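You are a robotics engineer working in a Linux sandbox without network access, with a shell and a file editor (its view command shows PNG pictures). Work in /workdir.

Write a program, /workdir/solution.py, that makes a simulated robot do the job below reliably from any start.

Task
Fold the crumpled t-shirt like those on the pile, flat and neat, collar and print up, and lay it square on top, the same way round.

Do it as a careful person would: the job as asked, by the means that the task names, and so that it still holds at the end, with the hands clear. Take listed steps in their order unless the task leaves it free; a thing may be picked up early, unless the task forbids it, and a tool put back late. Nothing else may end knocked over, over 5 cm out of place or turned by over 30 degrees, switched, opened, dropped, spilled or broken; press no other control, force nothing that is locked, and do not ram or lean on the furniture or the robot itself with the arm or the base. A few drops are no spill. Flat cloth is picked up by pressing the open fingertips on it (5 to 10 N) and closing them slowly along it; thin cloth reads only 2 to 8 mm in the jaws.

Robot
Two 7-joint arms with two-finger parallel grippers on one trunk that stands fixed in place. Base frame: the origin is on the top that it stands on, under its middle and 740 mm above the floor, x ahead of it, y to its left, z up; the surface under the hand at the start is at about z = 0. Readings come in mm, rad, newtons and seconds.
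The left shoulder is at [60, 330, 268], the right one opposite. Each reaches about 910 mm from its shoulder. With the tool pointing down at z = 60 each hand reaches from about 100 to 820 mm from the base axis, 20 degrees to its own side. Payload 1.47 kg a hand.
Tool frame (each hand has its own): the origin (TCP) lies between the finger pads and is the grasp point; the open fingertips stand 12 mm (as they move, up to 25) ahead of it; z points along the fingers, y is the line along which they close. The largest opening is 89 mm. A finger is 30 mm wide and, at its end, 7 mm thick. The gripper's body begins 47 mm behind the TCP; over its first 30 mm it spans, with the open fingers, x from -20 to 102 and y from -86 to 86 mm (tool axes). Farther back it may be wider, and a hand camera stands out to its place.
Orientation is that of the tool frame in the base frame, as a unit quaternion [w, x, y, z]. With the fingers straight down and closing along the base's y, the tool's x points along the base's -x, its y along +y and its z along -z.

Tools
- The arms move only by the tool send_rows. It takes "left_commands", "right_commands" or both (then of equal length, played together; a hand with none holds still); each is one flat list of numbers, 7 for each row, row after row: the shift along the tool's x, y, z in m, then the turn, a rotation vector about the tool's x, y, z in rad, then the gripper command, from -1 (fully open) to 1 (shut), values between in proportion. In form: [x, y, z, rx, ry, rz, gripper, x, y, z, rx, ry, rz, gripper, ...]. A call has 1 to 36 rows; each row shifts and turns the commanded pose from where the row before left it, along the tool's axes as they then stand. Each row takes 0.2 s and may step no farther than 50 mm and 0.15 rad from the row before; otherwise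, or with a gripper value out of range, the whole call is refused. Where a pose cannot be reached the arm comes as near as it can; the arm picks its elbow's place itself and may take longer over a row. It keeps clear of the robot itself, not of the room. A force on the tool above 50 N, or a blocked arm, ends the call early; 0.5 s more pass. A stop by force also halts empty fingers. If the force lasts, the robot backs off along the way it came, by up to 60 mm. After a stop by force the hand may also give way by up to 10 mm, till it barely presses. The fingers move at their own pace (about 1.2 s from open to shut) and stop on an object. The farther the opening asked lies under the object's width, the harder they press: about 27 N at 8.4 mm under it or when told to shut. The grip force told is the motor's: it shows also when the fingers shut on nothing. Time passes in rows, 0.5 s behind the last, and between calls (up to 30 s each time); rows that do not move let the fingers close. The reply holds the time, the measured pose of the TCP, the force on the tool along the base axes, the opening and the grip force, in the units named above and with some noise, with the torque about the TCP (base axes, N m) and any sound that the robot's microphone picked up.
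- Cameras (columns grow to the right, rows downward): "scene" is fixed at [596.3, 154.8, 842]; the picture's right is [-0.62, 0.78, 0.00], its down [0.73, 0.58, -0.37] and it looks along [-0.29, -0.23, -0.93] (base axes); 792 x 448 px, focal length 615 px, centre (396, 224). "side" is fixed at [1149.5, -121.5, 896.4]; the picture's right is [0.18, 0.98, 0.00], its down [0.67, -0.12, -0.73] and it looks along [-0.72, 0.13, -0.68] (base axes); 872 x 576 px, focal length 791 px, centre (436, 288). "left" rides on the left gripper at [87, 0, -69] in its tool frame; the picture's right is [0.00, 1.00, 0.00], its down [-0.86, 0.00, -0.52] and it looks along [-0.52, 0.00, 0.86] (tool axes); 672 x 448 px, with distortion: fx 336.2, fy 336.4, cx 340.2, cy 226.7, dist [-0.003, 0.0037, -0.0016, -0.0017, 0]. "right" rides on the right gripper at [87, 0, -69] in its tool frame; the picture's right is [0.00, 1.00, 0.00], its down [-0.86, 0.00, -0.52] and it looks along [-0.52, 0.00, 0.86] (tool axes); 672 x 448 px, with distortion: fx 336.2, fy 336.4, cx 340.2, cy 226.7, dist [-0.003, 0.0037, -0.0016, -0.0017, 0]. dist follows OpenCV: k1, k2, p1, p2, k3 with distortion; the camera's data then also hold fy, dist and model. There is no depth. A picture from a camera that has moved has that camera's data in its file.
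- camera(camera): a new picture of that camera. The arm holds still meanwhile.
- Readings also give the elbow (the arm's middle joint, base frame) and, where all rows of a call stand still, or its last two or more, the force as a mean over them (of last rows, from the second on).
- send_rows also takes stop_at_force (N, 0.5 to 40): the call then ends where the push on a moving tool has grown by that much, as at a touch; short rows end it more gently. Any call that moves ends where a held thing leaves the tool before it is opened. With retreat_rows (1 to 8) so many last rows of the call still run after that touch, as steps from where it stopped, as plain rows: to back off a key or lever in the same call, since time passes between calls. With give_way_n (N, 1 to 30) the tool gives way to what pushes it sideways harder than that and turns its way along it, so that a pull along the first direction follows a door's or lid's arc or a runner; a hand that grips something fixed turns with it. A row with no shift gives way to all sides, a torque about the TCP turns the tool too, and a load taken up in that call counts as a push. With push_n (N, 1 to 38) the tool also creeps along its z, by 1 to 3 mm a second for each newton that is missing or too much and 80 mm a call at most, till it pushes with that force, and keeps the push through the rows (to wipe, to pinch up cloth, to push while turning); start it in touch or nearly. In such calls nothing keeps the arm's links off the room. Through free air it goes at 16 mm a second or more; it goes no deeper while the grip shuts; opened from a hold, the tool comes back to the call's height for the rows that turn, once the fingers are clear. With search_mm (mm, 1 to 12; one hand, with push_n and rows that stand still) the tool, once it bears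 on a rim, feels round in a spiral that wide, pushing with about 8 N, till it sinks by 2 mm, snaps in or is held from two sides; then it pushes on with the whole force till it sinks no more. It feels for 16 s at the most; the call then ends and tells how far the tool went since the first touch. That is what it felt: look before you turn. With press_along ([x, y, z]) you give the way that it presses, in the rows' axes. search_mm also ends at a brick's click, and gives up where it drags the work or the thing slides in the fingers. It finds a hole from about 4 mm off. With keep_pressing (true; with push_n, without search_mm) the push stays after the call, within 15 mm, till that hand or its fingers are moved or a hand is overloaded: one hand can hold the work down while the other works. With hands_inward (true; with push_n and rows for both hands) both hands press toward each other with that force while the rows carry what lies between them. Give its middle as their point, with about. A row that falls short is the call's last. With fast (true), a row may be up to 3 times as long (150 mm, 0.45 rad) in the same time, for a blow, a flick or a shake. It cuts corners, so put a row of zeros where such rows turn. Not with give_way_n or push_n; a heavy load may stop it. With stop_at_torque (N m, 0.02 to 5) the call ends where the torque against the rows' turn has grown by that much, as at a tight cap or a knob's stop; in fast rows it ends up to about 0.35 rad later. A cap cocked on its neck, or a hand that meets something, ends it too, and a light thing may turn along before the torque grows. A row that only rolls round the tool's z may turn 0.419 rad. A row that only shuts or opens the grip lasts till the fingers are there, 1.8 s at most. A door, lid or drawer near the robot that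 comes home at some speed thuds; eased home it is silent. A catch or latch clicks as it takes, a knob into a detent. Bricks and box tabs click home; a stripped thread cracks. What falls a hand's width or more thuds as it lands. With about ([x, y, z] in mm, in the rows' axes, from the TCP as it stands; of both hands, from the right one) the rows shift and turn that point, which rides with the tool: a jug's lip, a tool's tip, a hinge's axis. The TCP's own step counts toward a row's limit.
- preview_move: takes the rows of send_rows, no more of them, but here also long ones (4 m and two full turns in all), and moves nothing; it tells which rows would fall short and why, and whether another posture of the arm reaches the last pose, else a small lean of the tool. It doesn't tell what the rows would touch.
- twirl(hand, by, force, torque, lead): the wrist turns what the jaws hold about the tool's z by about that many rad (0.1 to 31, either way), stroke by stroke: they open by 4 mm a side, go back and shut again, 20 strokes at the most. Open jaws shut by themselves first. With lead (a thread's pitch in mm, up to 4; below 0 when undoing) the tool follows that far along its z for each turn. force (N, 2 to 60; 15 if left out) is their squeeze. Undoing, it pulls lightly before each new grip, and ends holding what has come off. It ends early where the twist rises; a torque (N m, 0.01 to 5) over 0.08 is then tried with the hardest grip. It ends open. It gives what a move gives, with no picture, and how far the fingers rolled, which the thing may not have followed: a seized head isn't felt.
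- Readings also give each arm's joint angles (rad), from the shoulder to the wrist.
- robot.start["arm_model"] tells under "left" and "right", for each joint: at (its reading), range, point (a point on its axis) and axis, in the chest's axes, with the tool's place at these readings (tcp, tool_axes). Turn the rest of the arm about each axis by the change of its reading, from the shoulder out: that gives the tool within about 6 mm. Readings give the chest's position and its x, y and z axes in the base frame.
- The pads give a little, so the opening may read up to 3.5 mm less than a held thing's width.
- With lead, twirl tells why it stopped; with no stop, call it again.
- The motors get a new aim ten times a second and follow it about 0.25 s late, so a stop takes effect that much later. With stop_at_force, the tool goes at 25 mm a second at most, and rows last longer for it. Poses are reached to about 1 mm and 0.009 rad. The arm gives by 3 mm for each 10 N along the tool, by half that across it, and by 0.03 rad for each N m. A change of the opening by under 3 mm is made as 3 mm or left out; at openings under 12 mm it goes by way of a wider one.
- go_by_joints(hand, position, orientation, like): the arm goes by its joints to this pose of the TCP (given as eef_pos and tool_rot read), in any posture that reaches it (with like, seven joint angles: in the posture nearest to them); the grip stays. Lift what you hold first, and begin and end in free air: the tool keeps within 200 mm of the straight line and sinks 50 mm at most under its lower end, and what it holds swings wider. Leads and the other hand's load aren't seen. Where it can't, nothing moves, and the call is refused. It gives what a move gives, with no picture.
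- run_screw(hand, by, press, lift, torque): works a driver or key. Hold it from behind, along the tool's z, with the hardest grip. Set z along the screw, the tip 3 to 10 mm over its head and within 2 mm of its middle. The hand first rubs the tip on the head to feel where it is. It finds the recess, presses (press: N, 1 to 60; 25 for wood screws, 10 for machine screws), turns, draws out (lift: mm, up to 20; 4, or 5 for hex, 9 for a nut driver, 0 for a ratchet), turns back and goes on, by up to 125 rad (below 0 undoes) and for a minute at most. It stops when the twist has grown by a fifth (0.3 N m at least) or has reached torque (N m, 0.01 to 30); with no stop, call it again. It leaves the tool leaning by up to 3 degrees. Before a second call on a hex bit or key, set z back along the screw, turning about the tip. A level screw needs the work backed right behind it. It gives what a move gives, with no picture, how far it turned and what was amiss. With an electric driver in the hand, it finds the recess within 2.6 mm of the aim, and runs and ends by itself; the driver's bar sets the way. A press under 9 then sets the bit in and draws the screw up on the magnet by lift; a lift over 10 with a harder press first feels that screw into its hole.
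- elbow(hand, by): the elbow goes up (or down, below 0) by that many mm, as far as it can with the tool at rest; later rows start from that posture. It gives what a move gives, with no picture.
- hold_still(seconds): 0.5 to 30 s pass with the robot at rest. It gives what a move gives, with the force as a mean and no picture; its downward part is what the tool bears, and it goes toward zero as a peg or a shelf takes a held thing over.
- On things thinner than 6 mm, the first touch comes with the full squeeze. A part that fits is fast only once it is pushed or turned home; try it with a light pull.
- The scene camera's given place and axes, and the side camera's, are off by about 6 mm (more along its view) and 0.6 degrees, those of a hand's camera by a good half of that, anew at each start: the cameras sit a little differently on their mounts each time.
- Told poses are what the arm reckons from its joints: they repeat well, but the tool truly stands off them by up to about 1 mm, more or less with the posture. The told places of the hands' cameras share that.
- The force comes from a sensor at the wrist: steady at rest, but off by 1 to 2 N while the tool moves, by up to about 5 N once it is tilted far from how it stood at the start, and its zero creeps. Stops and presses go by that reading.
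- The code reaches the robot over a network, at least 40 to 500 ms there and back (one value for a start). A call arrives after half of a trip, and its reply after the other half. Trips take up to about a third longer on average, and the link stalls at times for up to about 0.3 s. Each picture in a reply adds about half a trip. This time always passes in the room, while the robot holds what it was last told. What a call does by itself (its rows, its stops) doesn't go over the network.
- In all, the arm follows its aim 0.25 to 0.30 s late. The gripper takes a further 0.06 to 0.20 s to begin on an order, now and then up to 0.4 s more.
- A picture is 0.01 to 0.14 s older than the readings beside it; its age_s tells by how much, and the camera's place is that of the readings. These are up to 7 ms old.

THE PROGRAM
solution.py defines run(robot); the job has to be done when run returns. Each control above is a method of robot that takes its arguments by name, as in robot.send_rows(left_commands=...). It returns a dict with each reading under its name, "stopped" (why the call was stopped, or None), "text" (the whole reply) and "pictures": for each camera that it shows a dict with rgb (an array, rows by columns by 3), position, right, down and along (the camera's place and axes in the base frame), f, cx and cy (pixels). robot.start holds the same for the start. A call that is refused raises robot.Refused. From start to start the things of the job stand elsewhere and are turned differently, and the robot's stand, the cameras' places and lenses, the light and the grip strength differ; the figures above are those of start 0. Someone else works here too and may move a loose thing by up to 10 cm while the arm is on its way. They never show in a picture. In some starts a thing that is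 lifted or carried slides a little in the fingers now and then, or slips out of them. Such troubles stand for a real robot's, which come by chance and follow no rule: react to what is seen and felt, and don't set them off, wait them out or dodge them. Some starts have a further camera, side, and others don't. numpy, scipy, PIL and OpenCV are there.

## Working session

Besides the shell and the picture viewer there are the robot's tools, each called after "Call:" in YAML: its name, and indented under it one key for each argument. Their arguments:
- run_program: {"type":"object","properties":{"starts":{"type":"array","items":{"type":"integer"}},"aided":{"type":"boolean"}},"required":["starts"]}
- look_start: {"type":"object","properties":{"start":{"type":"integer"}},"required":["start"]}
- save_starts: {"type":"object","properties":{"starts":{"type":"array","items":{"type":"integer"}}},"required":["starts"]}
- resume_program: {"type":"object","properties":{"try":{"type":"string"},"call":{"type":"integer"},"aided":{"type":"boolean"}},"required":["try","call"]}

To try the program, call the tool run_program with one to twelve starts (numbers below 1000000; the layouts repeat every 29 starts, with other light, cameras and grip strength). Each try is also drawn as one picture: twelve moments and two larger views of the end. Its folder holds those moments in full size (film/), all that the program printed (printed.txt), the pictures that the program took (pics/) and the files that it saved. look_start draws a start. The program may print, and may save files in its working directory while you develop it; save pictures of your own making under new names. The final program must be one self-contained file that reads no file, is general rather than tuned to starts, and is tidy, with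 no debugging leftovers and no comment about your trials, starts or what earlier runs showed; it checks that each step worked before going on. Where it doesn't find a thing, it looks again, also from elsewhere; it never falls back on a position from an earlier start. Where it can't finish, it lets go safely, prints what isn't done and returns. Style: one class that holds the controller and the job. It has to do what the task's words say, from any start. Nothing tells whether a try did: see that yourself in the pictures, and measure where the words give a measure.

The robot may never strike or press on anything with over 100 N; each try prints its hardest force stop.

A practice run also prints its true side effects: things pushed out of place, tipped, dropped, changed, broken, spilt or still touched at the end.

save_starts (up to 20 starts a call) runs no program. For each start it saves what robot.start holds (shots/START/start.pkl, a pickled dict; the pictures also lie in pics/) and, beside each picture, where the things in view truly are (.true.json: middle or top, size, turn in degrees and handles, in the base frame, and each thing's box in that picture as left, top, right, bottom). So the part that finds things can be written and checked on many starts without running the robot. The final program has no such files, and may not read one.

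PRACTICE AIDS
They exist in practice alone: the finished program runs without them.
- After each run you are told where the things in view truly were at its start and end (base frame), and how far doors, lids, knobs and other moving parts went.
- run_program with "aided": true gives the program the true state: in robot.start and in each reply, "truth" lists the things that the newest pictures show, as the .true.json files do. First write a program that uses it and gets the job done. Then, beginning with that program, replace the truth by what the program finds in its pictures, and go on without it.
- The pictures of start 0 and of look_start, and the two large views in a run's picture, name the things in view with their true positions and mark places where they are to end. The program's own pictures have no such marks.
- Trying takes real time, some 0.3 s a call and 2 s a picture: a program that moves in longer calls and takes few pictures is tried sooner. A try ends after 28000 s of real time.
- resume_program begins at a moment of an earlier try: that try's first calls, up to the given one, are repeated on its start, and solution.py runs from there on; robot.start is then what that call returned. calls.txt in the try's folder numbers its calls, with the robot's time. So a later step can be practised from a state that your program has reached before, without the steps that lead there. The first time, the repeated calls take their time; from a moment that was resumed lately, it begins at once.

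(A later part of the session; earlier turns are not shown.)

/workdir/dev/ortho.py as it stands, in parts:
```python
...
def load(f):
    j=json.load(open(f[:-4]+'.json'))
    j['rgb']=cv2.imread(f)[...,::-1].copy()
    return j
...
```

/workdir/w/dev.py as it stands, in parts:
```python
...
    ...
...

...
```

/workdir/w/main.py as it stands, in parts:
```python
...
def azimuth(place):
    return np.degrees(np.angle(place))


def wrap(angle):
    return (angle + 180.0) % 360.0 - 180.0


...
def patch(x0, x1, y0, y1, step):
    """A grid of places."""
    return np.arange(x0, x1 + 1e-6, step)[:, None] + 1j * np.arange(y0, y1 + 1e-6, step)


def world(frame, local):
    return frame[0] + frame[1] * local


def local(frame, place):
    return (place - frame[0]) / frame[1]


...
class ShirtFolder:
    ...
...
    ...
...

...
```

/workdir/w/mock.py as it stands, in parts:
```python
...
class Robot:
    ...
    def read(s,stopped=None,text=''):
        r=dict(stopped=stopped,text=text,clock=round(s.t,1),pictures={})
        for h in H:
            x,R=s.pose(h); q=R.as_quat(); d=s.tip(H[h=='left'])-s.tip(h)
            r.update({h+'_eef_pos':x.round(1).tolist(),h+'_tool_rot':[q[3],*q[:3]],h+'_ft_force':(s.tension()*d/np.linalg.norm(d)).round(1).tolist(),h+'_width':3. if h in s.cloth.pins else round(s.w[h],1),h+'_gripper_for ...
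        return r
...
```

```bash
        rows = [float(value) for opening in openings for value in (0, 0, 0, 0, 0, 0, 1 - 2 * opening / OPEN)]
        self.grip.update(dict.fromkeys(hands, openings[-1]))
        self.call("send_rows", **{h + "_commands": rows for h in hands}, **options)

    def swing(self, hand, goal):
        """Go by the joints, into the posture with the elbow up and the wrist unwound."""
        tcp, axes = self.poses(self.reachable(hand, goal))
        bearing = self.bearing(hand, flat(goal))
        like = np.radians([bearing, 0, 0, 0, 0, 0, wrap(bearing - goal[3])]) * self.sense[hand] + [0, 0, 0, 1.7, 0, 1, 0]
        self.call("go_by_joints", hand=hand, position=tcp[0].tolist(),
                  orientation=np.roll(axes.as_quat()[0], 1).tolist(), like=like.tolist())

    def upright(self, hand, place, z, lean=0.0):
        """The state with the wrist unwound and the fingers tilted away from the shoulder."""
        bearing = self.bearing(hand, place)
        return stance(place, z, bearing, lean * unit(bearing))

    def berth(self, hand):
        """Where a hand waits."""
        return flat(self.shoulder[hand]) + 330 * unit(15 if hand == "left" else -15)

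    def pair(self):
        """The middle between the hands, the azimuth from the right to the left one and their distance."""
        left, right = flat(self.tip("left")), flat(self.tip("right"))
        return (left + right) / 2, 90 + wrap(azimuth(left - right) - 90), abs(left - right)

    def carry(self, ways, **options):
        """Move both hands as one, through (middle, azimuth, distance, z, lean)."""
        last = [*self.pair(), self.tip("left")[2], ways[0][4]]
        twist = {h: self.state(h)[3] - last[1] for h in HANDS}
        paths = {h: [] for h in HANDS}
        for way in ways:
            count = int(abs(way[1] - last[1]) // 18) + 1
            for t in np.linspace(0, 1, count + 1)[1:]:
                middle, angle, span, z, lean = (a + (b - a) * t for a, b in zip(last, way))
                for h, side in zip(HANDS, (0.5, -0.5)):
                    place = middle + unit(angle) * span * side
                    bearing = self.bearing(h, place)
                    paths[h].append(stance(place, z, bearing + np.clip(angle + twist[h] - bearing, -155, 155), lean))
            last = way
        self.move(paths, **options)

    # ------------------------------------------------------------------ pinching

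    def stances(self, hand, place, floor, ridge, goal, turn):
        """Costs and states for pinching up a ridge of this azimuth, which is then turned and brought to the goal."""
        heading, skew, lean = (grid.ravel() for grid in np.meshgrid(
            [ridge, ridge + 180], [0, -20, 20, -40, 40], [-15, -8, 0, 10, 20, 30, 38, 45, 52]))
        bearing = self.bearing(hand, place)
        heading = bearing + wrap(heading + skew - bearing)
        states = stance(place, floor, heading, lean * unit(heading))
        roll = np.maximum(abs(heading - bearing), abs(heading + turn - self.bearing(hand, goal)))
        cost = 1.2 * abs(skew) + abs(lean) + 3 * self.strain(hand, states) + 0.1 * roll + 4 * np.maximum(roll - 150, 0)
        return cost, states

    def pinch(self, places, ridge, goals=None, opening=42.0, force=7.0, thickness=6.0):
        """Press the open fingertips on the cloth at these places and close them along it."""
        goals = goals or places
        turn = 0.0
        if len(places) == 2:
            turn = np.diff([wrap(azimuth(p["left"] - p["right"]) - 90) for p in (places, goals)])[0]
        costs, states = {}, {}
        for h in HANDS:
            costs[h], states[h] = np.zeros(1), self.state(h)[None]
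            if h in places:
                floor = PILE_TOP * (self.on_pile(places[h]) > -25)
                cost, options = self.stances(h, places[h], floor, ridge[h] if isinstance(ridge, dict) else ridge, goals[h], turn)
                if len(places) == 2:
                    cost -= 15 * (unit(options[:, 3]) / unit(azimuth(places[h] - places[other(h)]))).real
                best = np.argsort(cost)[:24]
                costs[h], states[h] = cost[best], options[best]
        i, j = np.indices((len(costs["left"]), len(costs["right"]))).reshape(2, -1)
        gap = self.clearance(states["left"][i], states["right"][j])
        k = np.argmin(costs["left"][i] + costs["right"][j] + 0.3 * np.maximum(90 - gap, 0) + 5 * np.maximum(25 - gap, 0))
        todo = {h: states[h][index[k]] for h, index in zip(HANDS, (i, j)) if h in places}
        for attempt in range(3):
            wide = min(opening + 14 * attempt, OPEN)
            self.grip.update(dict.fromkeys(todo, wide))
            self.move({h: [state + stance(0j, thickness + self.depth(state, wide) + rise, 0) for rise in (65, 10)]
                       for h, state in todo.items()})
            closing = [wide] * 5 + list(np.linspace(wide, 0, 6)[1:]) + [0]
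            if len(todo) == 2 and all(norm(state[4:]) < 12 for state in todo.values()):
                self.fingers(todo, closing, push_n=force + attempt)
            else:
                for h in todo:
                    self.fingers([h], closing, push_n=force + attempt, press_along=self.axes(h).inv().apply(-UP).tolist())
            todo = {h: state for h, state in todo.items() if not self.holds(h)}
            if not todo:
                return
        raise RuntimeError("a pinch stays empty")

    def release(self, hands, way=0j, opening=34.0):
        """Let go, brush the pinched ridge over along way, and rise."""
        self.fingers(hands, [opening])
        self.move({h: [self.state(h) + stance(way * P["sweep"] * t, z, 0) for t, z in ((1, 2), (1.2, 90))] for h in hands}, slack=80)

    def stretch(self, limit, pull):
        """Draw the hands apart until the cloth between them is taut."""
        middle, angle, _ = self.pair()
        self.carry([(middle, angle, limit, self.tip("left")[2], 0j)], step=25, stop_at_force=pull, slack=80)
        return self.pair()[2]

    # ------------------------------------------------------------------ seeing

    @staticmethod
    def project(picture, points):
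        """Columns, rows and depths of points in a picture."""
        d = points - np.asarray(picture["position"])
        depth = np.maximum(d @ np.asarray(picture["along"]), 1e-3)
        x, y = (np.clip(d @ np.asarray(picture[axis]) / depth, -3, 3) for axis in ("right", "down"))
        k1, k2, p1, p2, k3 = picture.get("dist", (0,) * 5)
        r2 = np.minimum(x * x + y * y, 4)
        s = 1 + k1 * r2 + k2 * r2 ** 2 + k3 * r2 ** 3
        x, y = x * s + 2 * p1 * x * y + p2 * (r2 + 2 * x * x), y * s + p1 * (r2 + 2 * y * y) + 2 * p2 * x * y
        return x * picture["f"] + picture["cx"], y * picture.get("fy", picture["f"]) + picture["cy"], depth

    def study(self, hand, picture):
        """Add layers to a hand's picture: which pixels are not hidden by the robot, and which are cloth."""
        rgb = cv2.GaussianBlur(picture["rgb"].astype(np.float32), (0, 0), 0.7)
        grey = rgb.mean(2)
        rgb /= self.white.setdefault(hand, np.median(rgb[grey >= 0.75 * np.percentile(grey, 98)], 0))
        red, blue = rgb[..., 0], rgb[..., 2]
        hidden = ((rgb.max(2) < 0.42) & (blue < 1.35 * red + 0.02)).astype(np.uint8)
        hidden[:int(0.58 * len(rgb))] = 0
        hidden = cv2.dilate(cv2.morphologyEx(hidden, cv2.MORPH_OPEN, np.ones((5, 5))), np.ones((11, 11)))
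        cloth = ndimage.binary_fill_holes(ndimage.binary_opening(blue > 1.45 * red + 0.02, np.ones((2, 2))))
        robot = np.zeros_like(hidden)
        for h in HANDS:
            centres, radii = self.body(h, self.state(h)[None], np.array([self.now[h + "_elbow"]], float))
            count = len(radii) - 8 * (h == hand)
            for u, v, depth, radius in zip(*self.project(picture, centres[0, :count]), radii):
                if depth > 1.2 * radius:
                    cv2.circle(robot, (int(u), int(v)), int(1.3 * radius * picture["f"] / depth), 1, -1)
        clear = (hidden == 0) & (cloth | (robot == 0))
        layers = dict(clear=clear, cloth=2.0 * cloth - 1, orange=(red - blue > 0.12) & cloth, pale=red)
        return dict(picture, **{name: layer.astype(np.float32) for name, layer in layers.items()})

    def view(self, hands=HANDS):
        self.views = [self.study(h, self.call("camera", camera=h)["pictures"][h]) for h in hands]

    def look(self, place, hands=HANDS, z=435.0):
        """Aim the cameras of free hands at a place and take pictures."""
        back = np.arange(100.0, 460.0, 30.0)
        states = {h: np.tile(self.state(h), (len(back), 1)) for h in HANDS}
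        for h in hands:
            aim = place + (150j if h == "left" else -150j) * (len(hands) - 1) - flat(self.shoulder[h])
            out = np.clip(abs(aim) - back, 260, 620)
            lean = 31 + np.degrees(np.arctan2(abs(aim) - 100 - out, z + 125))
            states[h] = self.reachable(h, self.upright(h, flat(self.shoulder[h]) + out * unit(azimuth(aim)), z, lean))
            self.grip[h] = OPEN
        k = np.argmax(np.minimum(self.clearance(states["left"], states["right"]), 70))
        self.move({h: [states[h][k]] for h in hands}, rest=1, slack=200)
        for h in hands:
            joints = self.now[h + "_joint angles"]
            if abs(joints[2]) > 1.0 or abs(joints[4]) > 1.4 or norm(self.tip(h) - states[h][k, :3]) > 15:
                self.swing(h, states[h][k])
        self.view(hands)

    def sample(self, view, layer, places, z):
        u, v, _ = self.project(view, solid(places, z))
        return ndimage.map_coordinates(view[layer], [v, u], order=1)

    def shade(self, layer, places, z):
        """A layer's value at these places, as a mean over the pictures that show them."""
        weights = [self.sample(view, "clear", places, z) for view in self.views]
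        total = sum(w * self.sample(view, layer, places, z) for w, view in zip(weights, self.views))
        return total / np.maximum(sum(weights), 0.5)

    def cloth(self, places, height=6.0, floor=0.0, pile=False):
        """1 where cloth of this height lies, -1 where none does, and 0 where the pictures don't tell.

        The pile has the shirt's colour, so unless pile is set, what is seen against it doesn't count."""
        total, weight = 0.0, 0.0
        for view in self.views:
            value = np.minimum(*(self.sample(view, "cloth", places, floor + z) for z in (0, height)))
            known = self.sample(view, "clear", places, floor + height / 2)
            if not pile:
                eye = view["position"]
                above = places + (flat(eye) - places) * PILE_TOP / eye[2]
                known *= (np.maximum(self.on_pile(places), self.on_pile(above)) < -12) | (value < 0)
                known *= local(self.brink, places).real < 0
            total, weight = total + value * known, weight + known
        return total / np.maximum(weight, 0.5)

    def edge(self, frame, start, way, guess, band=8.0, **options):
        """How far the cloth reaches from a local place along a local way; where that is hidden, about the guess."""
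        line = patch(0, guess + 170, -band, band, 2.0)
        total = np.cumsum(self.cloth(world(frame, start + way * line), **options).mean(1))
        level = line[total > total.max() - 0.6, 0].real
        return float(np.clip(guess, level[0], level[-1]))

    def border(self, frame, start, way, guess, offsets, **options):
        """Fit a line to an edge: its distance from start, the turn that squares the frame with it, its roughness."""
        ends = [self.edge(frame, start + 1j * way * offset, way, guess, **options) for offset in offsets]
        slope, distance = np.polyfit(offsets, ends, 1)
        return distance, unit(-np.degrees(np.arctan(slope))), np.abs(ends - distance - slope * np.array(offsets)).max()

    def blob(self, places, **options):
        """Which of a grid of places belong to the largest piece of cloth."""
        labels, count = ndimage.label(ndimage.binary_opening(self.cloth(places, **options) > 0.3, np.ones((3, 3))))
        if not count:
            raise RuntimeError("the shirt is not in sight")
        return labels == 1 + np.argmax(np.bincount(labels.ravel())[1:])

    def prints(self, near, radius, z):
        """The frames of the prints that are seen around a place, the nearest first."""
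        places = near + patch(-radius - 110, radius + 110, -radius - 110, radius + 110, 2.5)
        orange = self.shade("orange", places, z)
        labels, count = ndimage.label(ndimage.binary_dilation(orange > 0.3, iterations=5))
        frames = []
        for label in range(1, count + 1):
            points, weights = places[labels == label], orange[labels == label]
            centre = np.average(points, weights=weights)
            across = unit(azimuth(np.average((points - centre) ** 2, weights=weights)) / 2)
            ends = np.percentile(((points[weights > 0.3] - centre) / across).real, [1, 99])
            text = patch(18, 46, -60, 60, 4.0)
            sides = [self.shade("pale", centre + way * text, z).mean() for way in (1j * across, -1j * across)]
            if ends[1] - ends[0] > 125 and abs(sides[0] - sides[1]) > 0.08 and abs(centre - near) < radius:
                frames.append((centre + across * ends.mean(), 1j * across * np.sign(sides[0] - sides[1])))
        return sorted(frames, key=lambda frame: abs(frame[0] - near))

    def on_pile(self, places):
        """How far these places are inside the pile's outline."""
        inner = local(self.pile, places) - PILE_MIDDLE
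        return np.minimum(PILE_LENGTH / 2 - abs(inner.real), PILE_WIDTH / 2 - abs(inner.imag))

    def find_pile(self, near, radius):
        """Find the print that has the outline of a folded shirt around it. Tells whether there was one."""
        inner = PILE_MIDDLE + patch(-150, 130, -115, 115, 10.0)
        outer = PILE_MIDDLE + np.r_[patch(-120, 120, -170, 170, 20.0)[:, [0, -1]].ravel(), patch(-210, -210, -120, 120, 20.0)[0]]
        for frame in self.prints(near, radius, PILE_TOP):
            inside, outside = (self.cloth(world(frame, part), 0, PILE_TOP, True) for part in (inner, outer))
            if (inside < -0.5).mean() < 0.03 and (inside > 0.5).mean() > 0.6 and (outside < -0.5).mean() > 0.3:
                self.pile = frame
                return True
        return False

    def find_brink(self):
        """The table's far edge: the sharpest step from pale to dark beyond the pile's fold edge."""
        line = patch(100, 480, -900, 900, 4.0)[:, ::6]
        best = []
        for way in -self.pile[1] * unit(np.arange(-30, 31)):
            places = self.pile[0] + way * line
            pale, clear = self.shade("pale", places, 0), self.shade("clear", places, 0) > 0.9
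            table = (self.cloth(places, pile=True) < 0) & clear
            step = np.clip(pale[:-4] - pale[4:], -0.2, 0.2) * table[:-4] * table[4:]
            score = ndimage.uniform_filter1d(step.sum(1), 3)
            best.append((score.max(), self.pile[0] + way * line[score.argmax() + 2, 0].real, way))
        score, *self.brink = max(best, key=lambda found: found[0])
        if score < 2:
            raise RuntimeError("the table's edge is not in sight")

    # ------------------------------------------------------------------ choosing where to work

    def trespass(self, places):
        """How far these places are off the free part of the table."""
        posts = [(0j, 45)] + [(flat(self.shoulder[h]), 63) for h in HANDS]
        depth = local(self.brink, places).real
        back = min(local(self.brink, post).real for post, _ in posts) - 60
        return np.max([self.on_pile(places), depth, back - depth] + [r - abs(places - post) for post, r in posts], 0)

    def effort(self, places, z):
        """How awkward it is for the hands to be at these places; a hand that has none waits in its berth."""
        cost, arms = 0.0, []
        for h in HANDS:
            base = flat(self.shoulder[h])
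            place = np.asarray(places.get(h, self.berth(h)))
            arms.append(base + (place - base)[..., None] * np.linspace(0.3, 1, 5))
            if h in places:
                reach = abs(place - base)
                cost = cost + excess(reach - 650) + excess(280 + 0.08 * z - reach) + excess(160 - abs(arms[-1]).min(-1))
                cost = cost + 0.1 * excess(local(self.brink, place).real + 20) + excess(abs(self.bearing(h, place)) - 70)
        return cost + excess(210 - abs(arms[0][..., None] - arms[1][..., None, :]).min((-1, -2)))

    def plan(self, cloth, moments, then):
        """The cost and the frame of the best site for a drape.

        cloth: (local place, weight) of what is to lie on the free table. moments: (hands' local places, z) on the
        way. then: the hands' local places for the next pinch, as alternatives."""
        def cost(frame):
            def at(places):
                return {h: world(frame, place) for h, place in places.items()}
            room = sum(weight * excess(self.trespass(world(frame, place)) + 35) for place, weight in cloth)
            way = sum(self.effort(at(places), z) for places, z in moments) / len(moments)
            return room + 2 * way + np.min([self.effort(at(places), 0) for places in then], 0) + 0.02 * abs(frame[0] - here)

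        here = self.pair()[0]
        origins, ways = patch(60, 780, -420, 420, 30.0), unit(np.arange(0, 360, 10))
        for _ in range(2):
            origins, ways = (grid.ravel() for grid in np.meshgrid(origins, ways))
            costs = cost((origins, ways))
            frame = origins[costs.argmin()], ways[costs.argmin()]
            origins, ways = frame[0] + patch(-30, 30, -30, 30, 6.0), frame[1] * unit(np.arange(-10, 11, 2))
        return costs.min(), frame

    @staticmethod
    def moments(holds, way, path):
        """The hands' local places and heights along a path of (offset along way from the holds, z)."""
        return [({h: place + way * offset for h, place in holds.items()}, z) for offset, z in path]

    @staticmethod
    def drape_path(hang, drag, floor=0.0):
        """The path on which hanging cloth of this length comes to lie straight behind the hands."""
        return [(-hang - drag - 10, floor + hang + 35), (30 - 0.6 * (hang + drag), floor + 0.6 * hang), (-35, floor + 70)]

    # ------------------------------------------------------------------ draping

    def hoist(self, z, shift=0j):
        middle, angle, span = self.pair()
        self.carry([(middle + shift, angle, span, z, 0j)], slack=60)

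    def drape(self, frame, holds, way, path, span, floor=None, step=40.0):
        """Bring the hanging shirt over the start of the path and run along it. With a floor, set the holds down."""
        middle, line = (holds["left"] + holds["right"]) / 2, holds["left"] - holds["right"]
        angle = 90 + wrap(azimuth(frame[1] * line) - 90)
        back = -frame[1] * way * P["back"]
        ways = [(world(frame, middle + way * offset), angle, span, z, 0j) for offset, z in path]
        here, facing, _ = self.pair()
        self.carry([(here + (ways[0][0] - here) * 0.25, facing + (angle - facing) * 0.25, span, path[0][1], 0j), ways[0]], rest=2, slack=60)
        if floor is not None:
            ends = {h: stance(world(frame, holds[h]), floor, self.state(h)[3], back) for h in HANDS}
            z = floor + P["low"] + max(self.depth(self.reachable(h, end)[0], 34) for h, end in ends.items())
            ways[-1] = (*ways[-1][:2], (span + abs(line)) / 2, max(ways[-1][3], z + 20), back)
            ways.append((world(frame, middle), angle, abs(line), z, back))
        self.carry(ways[1:], step=step, slack=60)

    # ------------------------------------------------------------------ the job

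    def survey(self):
        """Find the pile and the table's edge."""
        for ahead, aside in ((470, 230), (600, 200), (330, 260), (470, 420)):
            for h, side in zip(HANDS, (1j, -1j)):
                self.swing(h, self.upright(h, ahead - 80 + side * aside, 520, 36))
            self.view()
            if self.find_pile(450 + 0j, 750):
                self.find_brink()
                return
        raise RuntimeError("the pile is not in sight")

    def take_heap(self):
        """Take the shirt where it lies thickest, and tell with which hand."""
        places = patch(0, 900, -700, 700, 4.0)
        for elsewhere in (None, 420, 420 - 250j, 420 + 250j):
            if elsewhere is not None:
                self.look(elsewhere)
            inside = ndimage.distance_transform_edt(self.cloth(places, 40) > 0.3)
            if inside.max() > 10:
                break
        else:
            raise RuntimeError("the shirt is not in sight")
        place = places.flat[inside.argmax()]
        hand = "left" if self.effort({"left": place}, 0) < self.effort({"right": place}, 0) + 20 else "right"
        self.grip[hand] = 58
        self.move({hand: [self.upright(hand, place, z) for z in (180, 45)],
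                   other(hand): [self.upright(other(hand), self.berth(other(hand)), 470, 31)]})
        self.fingers([hand], [0])
        if not self.holds(hand):
            self.pinch({hand: place}, self.bearing(hand, place), opening=58, thickness=25)
        return hand

    def pinch_tip(self, hand, frame):
        """Pinch the piece of the shirt that trails farthest behind in the frame."""
        places = patch(-260, 400, -380, 380, 3.0)
        points = places[self.blob(world(frame, places))]
        tip = points[points.real < points.real.min() + 7]
        tip = tip[np.argmin(abs(tip - tip.mean()))]
        inward = unit(azimuth(points[abs(points - tip) < 45].mean() - tip))
        self.pinch({hand: world(frame, tip + 16 * inward)}, azimuth(frame[1] * inward))

    def take_lowest(self, holder, hang):
        """Let the shirt hang, trail its lowest tip on the table and pinch that with the other hand."""
        free = other(holder)
        path = self.moments({holder: 0j}, 1, [(-40, hang + 50), (120, hang - 110), (340, hang - 290)])
        cloth = [(place, 1) for place in (-50 + 60j, -50 - 60j, 100 + 90j, 100 - 90j)] + [(260, 0.2)]
        _, frame = self.plan(cloth, path, [{holder: 340, free: 0j}])
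        here, waiting = self.state(holder), self.state(free)
        way = [self.upright(holder, world(frame, places[holder]), z) for places, z in path]
        self.move({holder: [stance(flat(here), max(here[2], 300), here[3]), way[0]],
                   free: [stance(flat(waiting), max(waiting[2], 400), waiting[3]), self.upright(free, self.berth(free), 470, 31)]},
                  rest=3, slack=60)
        self.move({holder: way[1:]}, slack=60)
        self.look(frame[0], [free], 340)
        self.pinch_tip(free, frame)

    def find_hem(self, frame):
        """The hem's frame and half its width, if a straight hem lies about the frame's origin."""
        distance, turn, _ = self.border(frame, 200, -1, 200, np.linspace(-130, 130, 7))
        frame = world(frame, 200 - distance), frame[1] * turn
        left, right = (self.edge(frame, 50, way, SIDE - 10, band=20) for way in (1j, -1j))
        frame, half = (world(frame, 0.5j * (left - right)), frame[1]), (left + right) / 2
        distance, turn, roughness = self.border(frame, 100, -1, 100, np.linspace(35 - half, half - 35, 11))
        if roughness < 22 and 195 < half < 255 and abs(azimuth(turn)) < 10:
            return (world(frame, 100 - distance), frame[1] * turn), half
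        return None

    def open_out(self):
        """Get hold of both sleeves and drape the shirt so that its hem lies flat."""
        holder = next((h for h in HANDS if self.holds(h)), None)
        if holder is None:
            holder = self.take_heap()
            self.take_lowest(holder, 470)
            self.fingers([holder], [70])
            holder = other(holder)
        self.take_lowest(holder, 750)
        free = other(holder)
        for _ in range(4):
            path = self.drape_path(500, 20)[:2] + [(-110, 140)]
            cloth = [(-20 + SIDE * side, 1) for side in (1j, -1j)] + [(-20, 1)] + [(200 + SIDE * side, 0.1) for side in (1j, -1j)]
            sites = []
            for side in (1j, -1j):
                holds = {"left": 500 + 320 * side, "right": 500 - 320 * side}
                corners = {"left": 220 * side, "right": -220 * side}
                sites.append((*self.plan(cloth, self.moments(holds, 1, path), [corners]), holds))
            _, frame, holds = min(sites, key=lambda site: site[0])
            middle, angle = world(frame, -30), azimuth(frame[1] * (holds["left"] - holds["right"]))
            self.move({h: [self.state(h) * [1, 1, 0, 1, 0, 0] + stance(0j, max(self.tip(h)[2], 260), 0),
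                           self.upright(h, middle + unit(angle) * side, 540)] for h, side in zip(HANDS, (190, -190))}, slack=60)
            self.move({h: [stance(middle + unit(angle) * side, 540, self.bearing(h, middle) + wrap(2 * (angle - self.bearing(h, middle))) / 2)]
                       for h, side in zip(HANDS, (215, -215))}, slack=60)
            span = self.stretch(760, 4.0)
            self.drape(frame, holds, 1, path, span - 12)
            self.release([free], opening=60)
            self.look(world(frame, 60), [free], 400)
            hem = self.find_hem(frame)
            if hem and span > 540:
                self.move({holder: [self.state(holder) * [1, 1, 0, 1, 0, 0] + stance(frame[1] * 40, 70, 0)]}, slack=80)
                self.release([holder], opening=60)
                self.shirt = hem
                return
            self.pinch_tip(free, frame)
            holder, free = free, holder
        raise RuntimeError("the hem doesn't come to lie flat")

    def share(self, frame, ends):
        """Give two local places to the hands, whichever way is easier."""
        return min((dict(zip(HANDS, order)) for order in (ends, ends[::-1])),
                   key=lambda holds: self.effort({h: world(frame, place) for h, place in holds.items()}, 0))

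    def lay_out(self):
        """Hang the shirt from its hem and lay it out with the print up."""
        frame, half = self.shirt
        corners = [100 - self.edge(frame, 100 + side * (half - 25), -1, 100) + 16 + side * (half - 18) for side in (1j, -1j)]
        places = {h: world(frame, place) for h, place in self.share(frame, corners).items()}
        hang, end = COLLAR - HEM - 15, FOLD - 50 - P["run"]
        path = [(end - COLLAR - 35, hang + 35), (end - 10, hang - 200), (end - FOLD + 85, FOLD - 50 - HEM - 15)]
        cloth = [(place, weight) for side in (1j, -1j) for place, weight in (
            (SHOULDER + 150 * side, 0.1), (50 + 280 * side, 0.05), (FOLD + SIDE * side, 1), (end + SIDE * side, 0.3))]
        sites = []
        for side in (1j, -1j):
            holds = {"left": end + 222 * side, "right": end - 222 * side}
            sides = {"left": FOLD + 220 * side, "right": FOLD - 220 * side}
            sites.append((*self.plan(cloth + [(0j, 1)], self.moments(holds, -1, path + [(0, 30)]), [sides]), holds))
        sites.sort(key=lambda site: site[0])
        self.pinch(places, azimuth(frame[1]) + 90, {h: world(sites[0][1], place) for h, place in sites[0][2].items()})
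        self.hoist(300, frame[1] * 90)
        span = self.stretch(520, 3.0) - 6
        for _, frame, holds in sites + sites[:1]:
            self.drape(frame, holds, -1, path, span)
            self.view()
            if self.prints(frame[0], 130, 6):
                middle, angle, _ = self.pair()
                self.carry([(world(frame, end), angle, span - 15, 32, 0j)], slack=60)
                self.release(HANDS, opening=50)
                self.shirt = frame
                return
            self.hoist(hang - 60, frame[1] * 120)
        raise RuntimeError("the print doesn't come to lie on top")

    def find_shirt(self, z):
        """Look for the print where the shirt was laid, and from elsewhere if it isn't there."""
        for aside in (0, -120):
            self.look(world(self.shirt, 20) + aside)
            self.find_pile(self.pile[0], 130)
            frames = [frame for frame in self.prints(self.shirt[0], 160, z) if abs(frame[0] - self.pile[0]) > 150]
            if frames:
                return frames[0]
        raise RuntimeError("the print is not in sight")

    @staticmethod
    def crease_ends(side):
        return [FOLD + 18 + CREASE * side, SHOULDER - P["tuck_in"] + CREASE * side]

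    def halve(self):
        """Pinch both side seams at the fold, and drape the shirt with the hem half under the chest."""
        frame = self.find_shirt(6)
        frame = frame[0], unit(azimuth(frame[1] + self.shirt[1]))
        widths = [self.edge(frame, FOLD, side, SIDE, band=14) for side in (1j, -1j)]
        if not 400 < sum(widths) < 520:
            raise RuntimeError("the shirt doesn't lie flat")
        ends = self.share(frame, [FOLD + side * (width - 18) for side, width in zip((1j, -1j), widths)])
        lip = P["halve_w"] / 2
        holds = {h: FOLD + lip + 220j * np.sign(place.imag) for h, place in ends.items()}
        path = self.drape_path(COLLAR - FOLD - lip, 30)
        cloth = [(place, weight) for side in (1j, -1j) for place, weight in (
            (COLLAR + CREASE * side, 1), (FOLD + CREASE * side, 1), (FOLD + SIDE * side, 0.2), (50 + 320 * side, 0.03))]
        creases = [dict(zip(HANDS, self.crease_ends(side)[::order])) for side in (1j, -1j) for order in (1, -1)]
        _, site = self.plan(cloth, self.moments(holds, -1, path + [(0, 20)]), creases)
        self.pinch({h: world(frame, place) for h, place in ends.items()}, azimuth(frame[1]) + 90,
                   {h: world(site, place) for h, place in holds.items()}, opening=P["halve_w"])
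        self.hoist(200)
        self.drape(site, holds, -1, path, self.stretch(510, P["halve_pull"]) - 5, floor=0)
        self.release(HANDS, -site[1])
        self.shirt = site

    def squared(self, frame, reach, height):
        """The print's frame squared with the fold edge, and where that edge lies in it."""
        distance, turn, _ = self.border(frame, 0j, -1, -FOLD, np.linspace(-reach, reach, 9), height=height)
        if abs(azimuth(turn)) > 12 or abs(distance + FOLD) > 35:
            raise RuntimeError("the fold doesn't lie square under the print")
        return (frame[0], frame[1] * turn), -distance

    @staticmethod
    def fold_ends(fold, right, left):
        """Where the hands take the folded shirt, whose sides lie so far to the right and the left of the print."""
        end = fold + P["stack_end"]
        return {"left": end - 1j * (right - P["stack_in"]), "right": end + 1j * (left - P["stack_in"])}

    def tuck(self):
        """Hang the halved shirt from one crease, lay the far side down first and the rest back over it."""
        frame, fold = self.squared(self.find_shirt(10), 170, 10)
        lip = P["tuck_w"] / 2 - 3
        hang, turn_z = SLEEVE + CREASE - lip, P["turn_z"]
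        far = lip - 2 * CREASE + 8
        path = [(far + hang - turn_z + 25, hang + 35), (far + 60, turn_z + 95), (far - 25, turn_z + 20), (far, turn_z),
                (far + 45, turn_z - 35), (-35, 70)]
        cloth = [(end + side * 150, 1) for end in (FOLD, COLLAR) for side in (1j, -1j)]
        then = [self.fold_ends(FOLD, PILE_WIDTH / 2, PILE_WIDTH / 2)]
        sites = []
        for side in (1j, -1j):
            shoulder = self.edge(frame, CREASE * side, 1, SHOULDER, height=10)
            ends = [fold + 18 + CREASE * side, min(shoulder, SHOULDER + 10) - P["tuck_in"] + CREASE * side]
            for order in (1, -1):
                places = dict(zip(HANDS, world(frame, np.array(ends[::order]))))
                holds = {h: end - side * (lip + 4) for h, end in zip(HANDS, ends[::order])}
                cost, site = self.plan(cloth, self.moments(holds, side, path + [(0, 20)]), then)
                cost += 2 * self.effort(places, 0) + sum(excess(self.trespass(place) + 40) for place in places.values())
                sites.append((cost, site, side, places, holds))
        _, site, side, places, holds = min(sites, key=lambda option: option[0])
        self.pinch(places, azimuth(frame[1]), {h: world(site, place) for h, place in holds.items()},
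                   opening=P["tuck_w"], force=P["tuck_f"], thickness=12)
        self.hoist(200, -frame[1] * side * 70)
        span = self.stretch(abs(places["left"] - places["right"]) * 1.1, P["tuck_pull"]) - 4
        self.drape(site, holds, side, path, span, floor=8, step=30)
        self.release(HANDS, site[1] * side)
        self.shirt = site

    def stack(self):
        """Carry the folded shirt by its fold edge and drape it on the pile."""
        frame, fold = self.squared(self.find_shirt(18), 90, 16)
        left, right = (self.border(frame, 0j, side, CREASE, np.linspace(-80, 120, 6) * -side.imag, height=16)[0] for side in (1j, -1j))
        collar = max(self.edge(frame, 72 * side, 1, COLLAR, band=4, height=10) for side in (1j, -1j))
        self.size = (fold, collar, left, right)
        self.look(world(self.pile, PILE_MIDDLE), ["left"])
        if not self.find_pile(self.pile[0], 160):
            self.survey()
        site = world(self.pile, PILE_MIDDLE - complex(fold + collar, left - right) / 2), self.pile[1]
        holds = self.fold_ends(fold, right, left)
        goals = {h: world(site, place) for h, place in holds.items()}
        ridge = dict.fromkeys(HANDS, azimuth(frame[1]) + (90 if P["stack_ridge"] == "along" else 0))
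        if P["stack_ridge"] == "natural":
            ridge = {h: self.bearing(h, goals[h]) + azimuth(frame[1] / site[1]) for h in HANDS}
        self.pinch({h: world(frame, place) for h, place in holds.items()}, ridge, goals,
                   opening=P["stack_w"], force=P["stack_f"], thickness=22)
        self.hoist(200, frame[1] * 100)
        path = self.drape_path(collar - fold - P["stack_end"], P["stack_drag"], PILE_TOP)
        self.drape(site, holds, -1, path, abs(holds["left"] - holds["right"]) * P["stack_pull"], floor=PILE_TOP + 8, step=30)
        self.release(HANDS, -site[1])
        self.shirt = site

    def inspect(self):
        self.look(world(self.pile, PILE_MIDDLE))

    def let_go(self):
        """Lower what is held onto the table and open the hands."""
        hands = [h for h in HANDS if self.holds(h)]
        self.grip.update({h: OPEN for h in HANDS if h not in hands})

    def work(self):
        self.survey()
        while self.now["clock"] < PATIENCE:
            try:
                for step in (self.open_out, self.lay_out, self.halve, self.tuck, self.stack, self.inspect):
                    step()
                return
            except RuntimeError as trouble:
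                print("Starting over:", trouble)
                self.recover()

    def recover(self):
        held = [h for h in HANDS if self.holds(h)]
        self.grip.update({h: OPEN for h in HANDS if h not in held[:1]})
        self.fingers([h for h in HANDS if h not in held[:1]], [OPEN])
        if not held:
            self.move({h: [self.state(h) + stance(0j, 100, 0)] for h in HANDS}, slack=100)
            self.look(400 + 0j)


def run(robot):
    ShirtFolder(robot).work()
E
cat > dev.py <<'E'


# ======================= development wrapper =======================
import time, traceback, functools, os
MOCK = "MOCK" in os.environ


def R(x):
    if isinstance(x, dict): return {k[0] if k in HANDS else k: R(v) for k, v in x.items()}
    if isinstance(x, (list, tuple)): return [R(v) for v in x]
    if isinstance(x, np.ndarray): return R(x.tolist())
    if isinstance(x, complex): return f"{azimuth(x):.1f}deg" if abs(abs(x) - 1) < 1e-6 else (round(x.real), round(x.imag))
    if isinstance(x, float): return round(x, 1)
    return x


class Dev(ShirtFolder):
    def __init__(self, robot):
        super().__init__(robot)
        self.file, self.t0, self.calls, self.stage, self.top = open("log.txt", "a"), time.time(), 0, "", None
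        self.has_side = "side" in robot.start["pictures"] or getattr(robot, "has_side", False)

    def log(self, *a):
        print(f"[{self.calls}] t={self.now['clock']:.0f} w={time.time()-self.t0:.0f}", *a, file=self.file, flush=True)

    def call(self, name, **kw):
        try:
            reply = super().call(name, **kw)
        finally:
            self.calls += 1
        if name != "camera":
            self.log("    ", name[:4], (reply["stopped"] or "")[:70], *[f"|{h[0]} {np.round(self.state(h)).astype(int).tolist()} w={self.width(h)} F={reply[h+'_ft_force']} q={np.round(reply[h+'_joint angles'],1).tolist()}" for h in HANDS])
            for line in reply.get("text", "").split("\n"):
                if any(k in line for k in ("reach", "sound", "short", "slip")): self.log("    !", line[:300])
        for t in reply.get("truth", []):
            if "work" in t["name"] and name == "camera":
                self.log("   truth", np.round(t["own_corners"]).astype(int).tolist(), np.round(t["neck"]).astype(int).tolist(), {k: v for k, v in t.items() if k not in ("own_corners", "neck", "name", "box")})
        return reply

    def snap(self, tag):
        if self.has_side and not MOCK and P.get("snaps", True):
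            self.call("camera", camera="side"); self.log("SIDE", self.stage, tag)

    def view(self, hands=HANDS):
        super().view(hands)
        G = patch(-50, 1000, -650, 750, 2.0)[::-1, ::-1]
        top, best = np.zeros(G.shape + (3,), np.float32), np.full(G.shape, 1e9)
        z = {"stack": 16, "inspect": 55}.get(self.stage, 6)
        for h, v in zip(hands, self.views):
            u, w, _ = self.project(v, solid(G, z)); u, w = u.astype("f"), w.astype("f")
            rgb = cv2.remap(v["rgb"].astype("f") / self.white[h], u, w, cv2.INTER_LINEAR)
            d = abs(G - flat(v["position"])) + 1e4 * (cv2.remap(v["clear"], u, w, cv2.INTER_NEAREST) < 0.5) + 1e5 * (rgb.max(2) == 0)
            rgb[d > 1e4] *= 0.6
            top[d < best], best = rgb[d < best], np.minimum(d, best)
        self.top = np.clip(np.maximum(top[..., ::-1], 0) ** 0.8 * 235, 0, 255).astype(np.uint8).copy()
        self.name = f"v{self.calls:03d}_{self.stage}.jpg"
        if self.pile: self.line(world(self.pile, PILE_MIDDLE + np.array([180 + 140j, 180 - 140j, -180 - 140j, -180 + 140j, 180 + 140j])), (0, 200, 0))
        if self.brink: self.line(world(self.brink, np.array([-1500j, 1500j])), (0, 200, 200))
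        self.mark([])

    @staticmethod
    def px(p): return int(round((750 - p.imag) / 2)), int(round((1000 - p.real) / 2))

    def line(self, pts, colour):
        for a, b in zip(pts[:-1], pts[1:]): cv2.line(self.top, self.px(a), self.px(b), colour, 1)

    def mark(self, points, colour=(0, 0, 255)):
        if self.top is not None:
            for p in points: cv2.circle(self.top, self.px(p), 2, colour, -1)
            cv2.imwrite(self.name, self.top, [cv2.IMWRITE_JPEG_QUALITY, 92])

    def pinch(self, places, *a, **k):
        self.log("PINCH", R(places), R(a), R(k)); self.mark(places.values())
        super().pinch(places, *a, **k)

    def move(self, paths, *a, **k):
        if len(paths) == 2:
            t = self.tracks(paths, 47.0); gap = self.clearance(t["left"], t["right"]).min()
            if gap < 20: self.log("GAP", round(gap))
        super().move(paths, *a, **k)

    def carry(self, ways, **k):
        super().carry(ways, **k)
        if k.get("rest"): self.snap("hang")

    def release(self, hands, *a, **k):
        if self.stage in ("tuck", "stack"): self.snap("laid")
        super().release(hands, *a, **k)


def traced(name):
    def method(self, *a, **k):
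        result = getattr(ShirtFolder, name)(self, *a, **k)
        self.log("  ", name.upper(), R(result))
        return result
    setattr(Dev, name, method)


def staged(name):
    def method(self, *a, **k):
        self.stage = name; self.log("=====", name)
        try:
            result = getattr(ShirtFolder, name)(self, *a, **k)
        except RuntimeError as e:
            self.log("FAILED", e); self.snap("failed")
            raise
        if name == "stack": self.log("SIZE", R(self.size))
        if name == "inspect": self.snap("end")
        return result
    setattr(Dev, name, method)


for _n in ("prints", "border", "find_hem", "stretch", "squared", "find_pile"): traced(_n)
for _n in ("survey", "open_out", "lay_out", "halve", "tuck", "stack", "inspect", "recover"): staged(_n)
_plan = ShirtFolder.plan
def _logged_plan(self, *a):
    r = _plan(self, *a); self.log("   PLAN", R(r)); return r
Dev.plan = _logged_plan


def run(robot):
    x = Dev(robot)
    key = round(robot.start["pictures"]["scene"]["position"][0]) if "scene" in robot.start["pictures"] else 0
    P.update(VARIANTS.get(key, {}))
    x.log("variant", key, P)
    print("variant", VARIANTS.get(key, {}))
    try:
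        MAIN(x)
    except Exception:
        x.log(traceback.format_exc()); print(traceback.format_exc())
    print("clock", x.now["clock"], "stage", x.stage, R(getattr(x, "size", None)))
E
cat > var.py <<'E'

PATIENCE = 150.0
VARIANTS = {}
MAIN = lambda x: x.work()
E
cat > /tmp/v.py <<'E'
import sys,glob,cv2,numpy as np,pickle,json,re,os
sys.path.insert(0,'/workdir/dev')
from ortho import load
exec(open('/workdir/w/main.py').read())
L=json.load(open('/workdir/dev/layouts.json'))
class Rb: pass
for r in sorted(glob.glob('/workdir/runs/010_start*')):
    n=int(r.split('start')[1]); rb=Rb(); rb.start=pickle.load(open(f'/workdir/shots/{n}/start.pkl','rb'))
    x=ShirtFolder(rb)
    x.views=[x.study(h,load(sorted(glob.glob(r+f'/pics/00[1-9]_{h}.png'))[0])) for h in HANDS]
    for v in x.views: v['clear'][:270]=1
    ok=x.find_pile(450+0j,750); x.find_brink(); l=L[str(n%29)]
    t=[t for t in json.load(open(f'/workdir/shots/{n}/pics/000_scene.true.json'))] if 0 else None
    e=local(x.pile,complex(*l['pile']))
    s=[x.border(x.pile,0j,w,140,np.linspace(-90,90,7),height=0,floor=40,pile=True) for w in (-1,1j,-1j)]
    print(n,ok,np.round(e),round(wrap(azimuth(x.pile[1])-90-l['yaw']),1),'brink',round((x.brink[0]/x.brink[1]).real),l['edge'],round(azimuth(x.brink[1])),[(round(a),round(azimuth(b),1)) for a,b,c in s])
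E
python3 /tmp/v.py
```

```text
0 True (45+4j) 0.2 brink 756 744.0 0 [(137, np.float64(-0.7)), (140, np.float64(0.0)), (134, np.float64(-0.8))]
13 True (47-11j) 2.7 brink 700 710.0 0 [(138, np.float64(-2.0)), (140, np.float64(0.0)), (132, np.float64(-1.1))]
17 True (47-5j) 3.0 brink 751 746.0 0 [(134, np.float64(-0.4)), (237, np.float64(22.0)), (134, np.float64(-1.5))]
23 True (44-7j) 2.3 brink 744 752.0 -1 [(135, np.float64(-0.7)), (140, np.float64(0.0)), (131, np.float64(-1.1))]
26 True (49-10j) 2.7 brink 751 746.0 0 [(139, np.float64(-1.2)), (140, np.float64(0.0)), (135, np.float64(-1.5))]
29 True (39+3j) -0.6 brink 748 744.0 -1 [(135, np.float64(-0.7)), (140, np.float64(0.0)), (132, np.float64(-0.8))]
42 True (45-3j) 2.6 brink 702 710.0 0 [(140, np.float64(0.0)), (140, np.float64(0.0)), (134, np.float64(-1.1))]
46 True (44-3j) 3.5 brink 751 746.0 1 [(133, np.float64(-1.2)), (237, np.float64(22.0)), (138, np.float64(-1.5))]
52 True (45-12j) 2.7 brink 751 752.0 0 [(137, np.float64(1.0)), (140, np.float64(0.0)), (133, np.float64(-1.5))]
55 True (46-14j) 2.6 brink 753 746.0 1 [(139, np.float64(-0.7)), (140, np.float64(0.0)), (132, np.float64(-1.5))]
58 True (35+0j) -0.2 brink 747 744.0 0 [(135, np.float64(-0.3)), (140, np.float64(0.0)), (130, np.float64(-1.1))]
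81 True (45-7j) 2.8 brink 752 752.0 0 [(137, np.float64(-1.2)), (140, np.float64(0.0)), (132, np.float64(-0.8))]
```

```bash
cd /workdir; python3 - <<'E'
import re
s=open('w/main.py').read()
old=s[s.index("        line = patch(0, guess + 170, -band, band, 2.0)"):s.index("    def border(")]
new='''        line = patch(0, guess + 170, -band, band, 2.0)
        total = np.cumsum(self.cloth(world(frame, start + way * line), **options).mean(1))
        before_gap = np.cumsum(np.maximum.accumulate(total) - total > 4) == 0
        level = line[before_gap & (total > total[before_gap].max() - 0.6), 0].real + 1
        return float(level.mean() if np.ptp(level) < 16 else np.clip(guess, level[0], level[-1]))

'''
open('w/main.py','w').write(s.replace(old,new))
E
cat >> /tmp/v.py <<'E'
    for f in glob.glob(f'/workdir/shots/{n}/pics/*true.json'):
        j=json.load(open(f)); j=j if isinstance(j,list) else j.get('things',j)
        ts=[t for t in j if 'folded' in t['name']]
        if ts:
            print('      ',[(t['name'],np.round(local(x.pile,complex(*t['centre'][:2]))),t['centre'][2],round(float(wrap(azimuth(x.pile[1])-90-t['yaw'])),1)) for t in ts]); break
E
python3 /tmp/v.py; cat shots/0/pics/000_side.true.json | head -c 1500
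```

```text
0 True (45+4j) 0.2 brink 756 744.0 0 [(138, np.float64(-0.6)), (140, np.float64(0.0)), (135, np.float64(-1.0))]
       [('folded blue t-shirt', np.complex128(45+4j), 29.0, 0.2)]
13 True (47-11j) 2.7 brink 700 710.0 0 [(136, np.float64(-3.1)), (140, np.float64(0.5)), (132, np.float64(-1.2))]
       [('folded blue t-shirt', np.complex128(44-5j), 29.0, 0.7), ('folded blue t-shirt', np.complex128(47-11j), 9.0, 2.7)]
17 True (47-5j) 3.0 brink 751 746.0 0 [(134, np.float64(-0.4)), (140, np.float64(0.0)), (134, np.float64(-1.4))]
       [('folded blue t-shirt', np.complex128(42-5j), 29.0, 0.0), ('folded blue t-shirt', np.complex128(47-5j), 9.0, 3.0)]
23 True (44-7j) 2.3 brink 744 752.0 -1 [(136, np.float64(-0.5)), (140, np.float64(0.0)), (132, np.float64(-1.1))]
       [('folded blue t-shirt', np.complex128(40+0j), 29.0, 0.3), ('folded blue t-shirt', np.complex128(44-7j), 9.0, 2.3)]
26 True (49-10j) 2.7 brink 751 746.0 0 [(136, np.float64(-1.4)), (140, np.float64(0.0)), (135, np.float64(-1.6))]
       [('folded blue t-shirt', np.complex128(43+3j), 29.0, 0.7), ('folded blue t-shirt', np.complex128(49-10j), 9.0, 2.7)]
29 True (39+3j) -0.6 brink 748 744.0 -1 [(136, np.float64(-0.5)), (140, np.float64(0.0)), (133, np.float64(-1.0))]
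42 True (45-3j) 2.6 brink 702 710.0 0 [(142, np.float64(-0.3)), (140, np.float64(0.0)), (134, np.float64(-1.3))]
       [('folded blue t-shirt', np.complex128(42+3j), 29.0, 0.6), ('folded blue t-shirt', np.complex128(45-3j), 9.0, 2.6)]
46 True (44-3j) 3.5 brink 751 746.0 1 [(133, np.float64(-1.2)), (164, np.float64(-11.5)), (139, np.float64(-1.9))]
       [('folded blue t-shirt', np.complex128(39-2j), 29.0, 0.5), ('folded blue t-shirt', np.complex128(44-3j), 9.0, 3.5)]
52 True (45-12j) 2.7 brink 751 752.0 0 [(137, np.float64(-0.1)), (140, np.float64(0.0)), (133, np.float64(-1.4))]
       [('folded blue t-shirt', np.complex128(40-5j), 29.0, 0.7), ('folded blue t-shirt', np.complex128(45-12j), 9.0, 2.7)]
55 True (46-14j) 2.6 brink 753 746.0 1 [(139, np.float64(-1.5)), (140, np.float64(-0.3)), (132, np.float64(-1.5))]
       [('folded blue t-shirt', np.complex128(40-1j), 29.0, 0.6), ('folded blue t-shirt', np.complex128(46-14j), 9.0, 2.6)]
58 True (35+0j) -0.2 brink 747 744.0 0 [(135, np.float64(-0.3)), (140, np.float64(0.0)), (130, np.float64(-1.3))]
       [('folded blue t-shirt', np.complex128(35+0j), 29.0, -0.2)]
81 True (45-7j) 2.8 brink 752 752.0 0 [(137, np.float64(-1.6)), (140, np.float64(0.0)), (133, np.float64(-0.9))]
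       [('folded blue t-shirt', np.complex128(40-0j), 29.0, 0.8), ('folded blue t-shirt', np.complex128(45-7j), 9.0, 2.8)]
{"time_s": 0.0, "things": [{"name": "blue work t-shirt", "centre": [550.0, 38.0, 37.0], "corners": [[459.0, 70.0, 57.0], [461.0, -89.0, 2.0], [644.0, -85.0, 1.0], [639.0, 165.0, 11.0]], "top_z": 108.0, "own_corners": [[642.0, 92.0, 2.0], [561.0, 6.0, 2.0], [657.0, -63.0, 1.0], [590.0, 100.0, 1.0]], "lies_open": 0.14, "neck": [458.0, -79.0, 2.0], "box": [366, 364, 587, 549]}, {"name": "folded blue t-shirt", "centre": [494.0, 420.0, 29.0], "size": [286.0, 372.0, 20.0], "yaw": 92.0, "tilt": 0, "foot_top_z": [20.0, 39.0], "box": [603, 290, 872, 499]}]}
```

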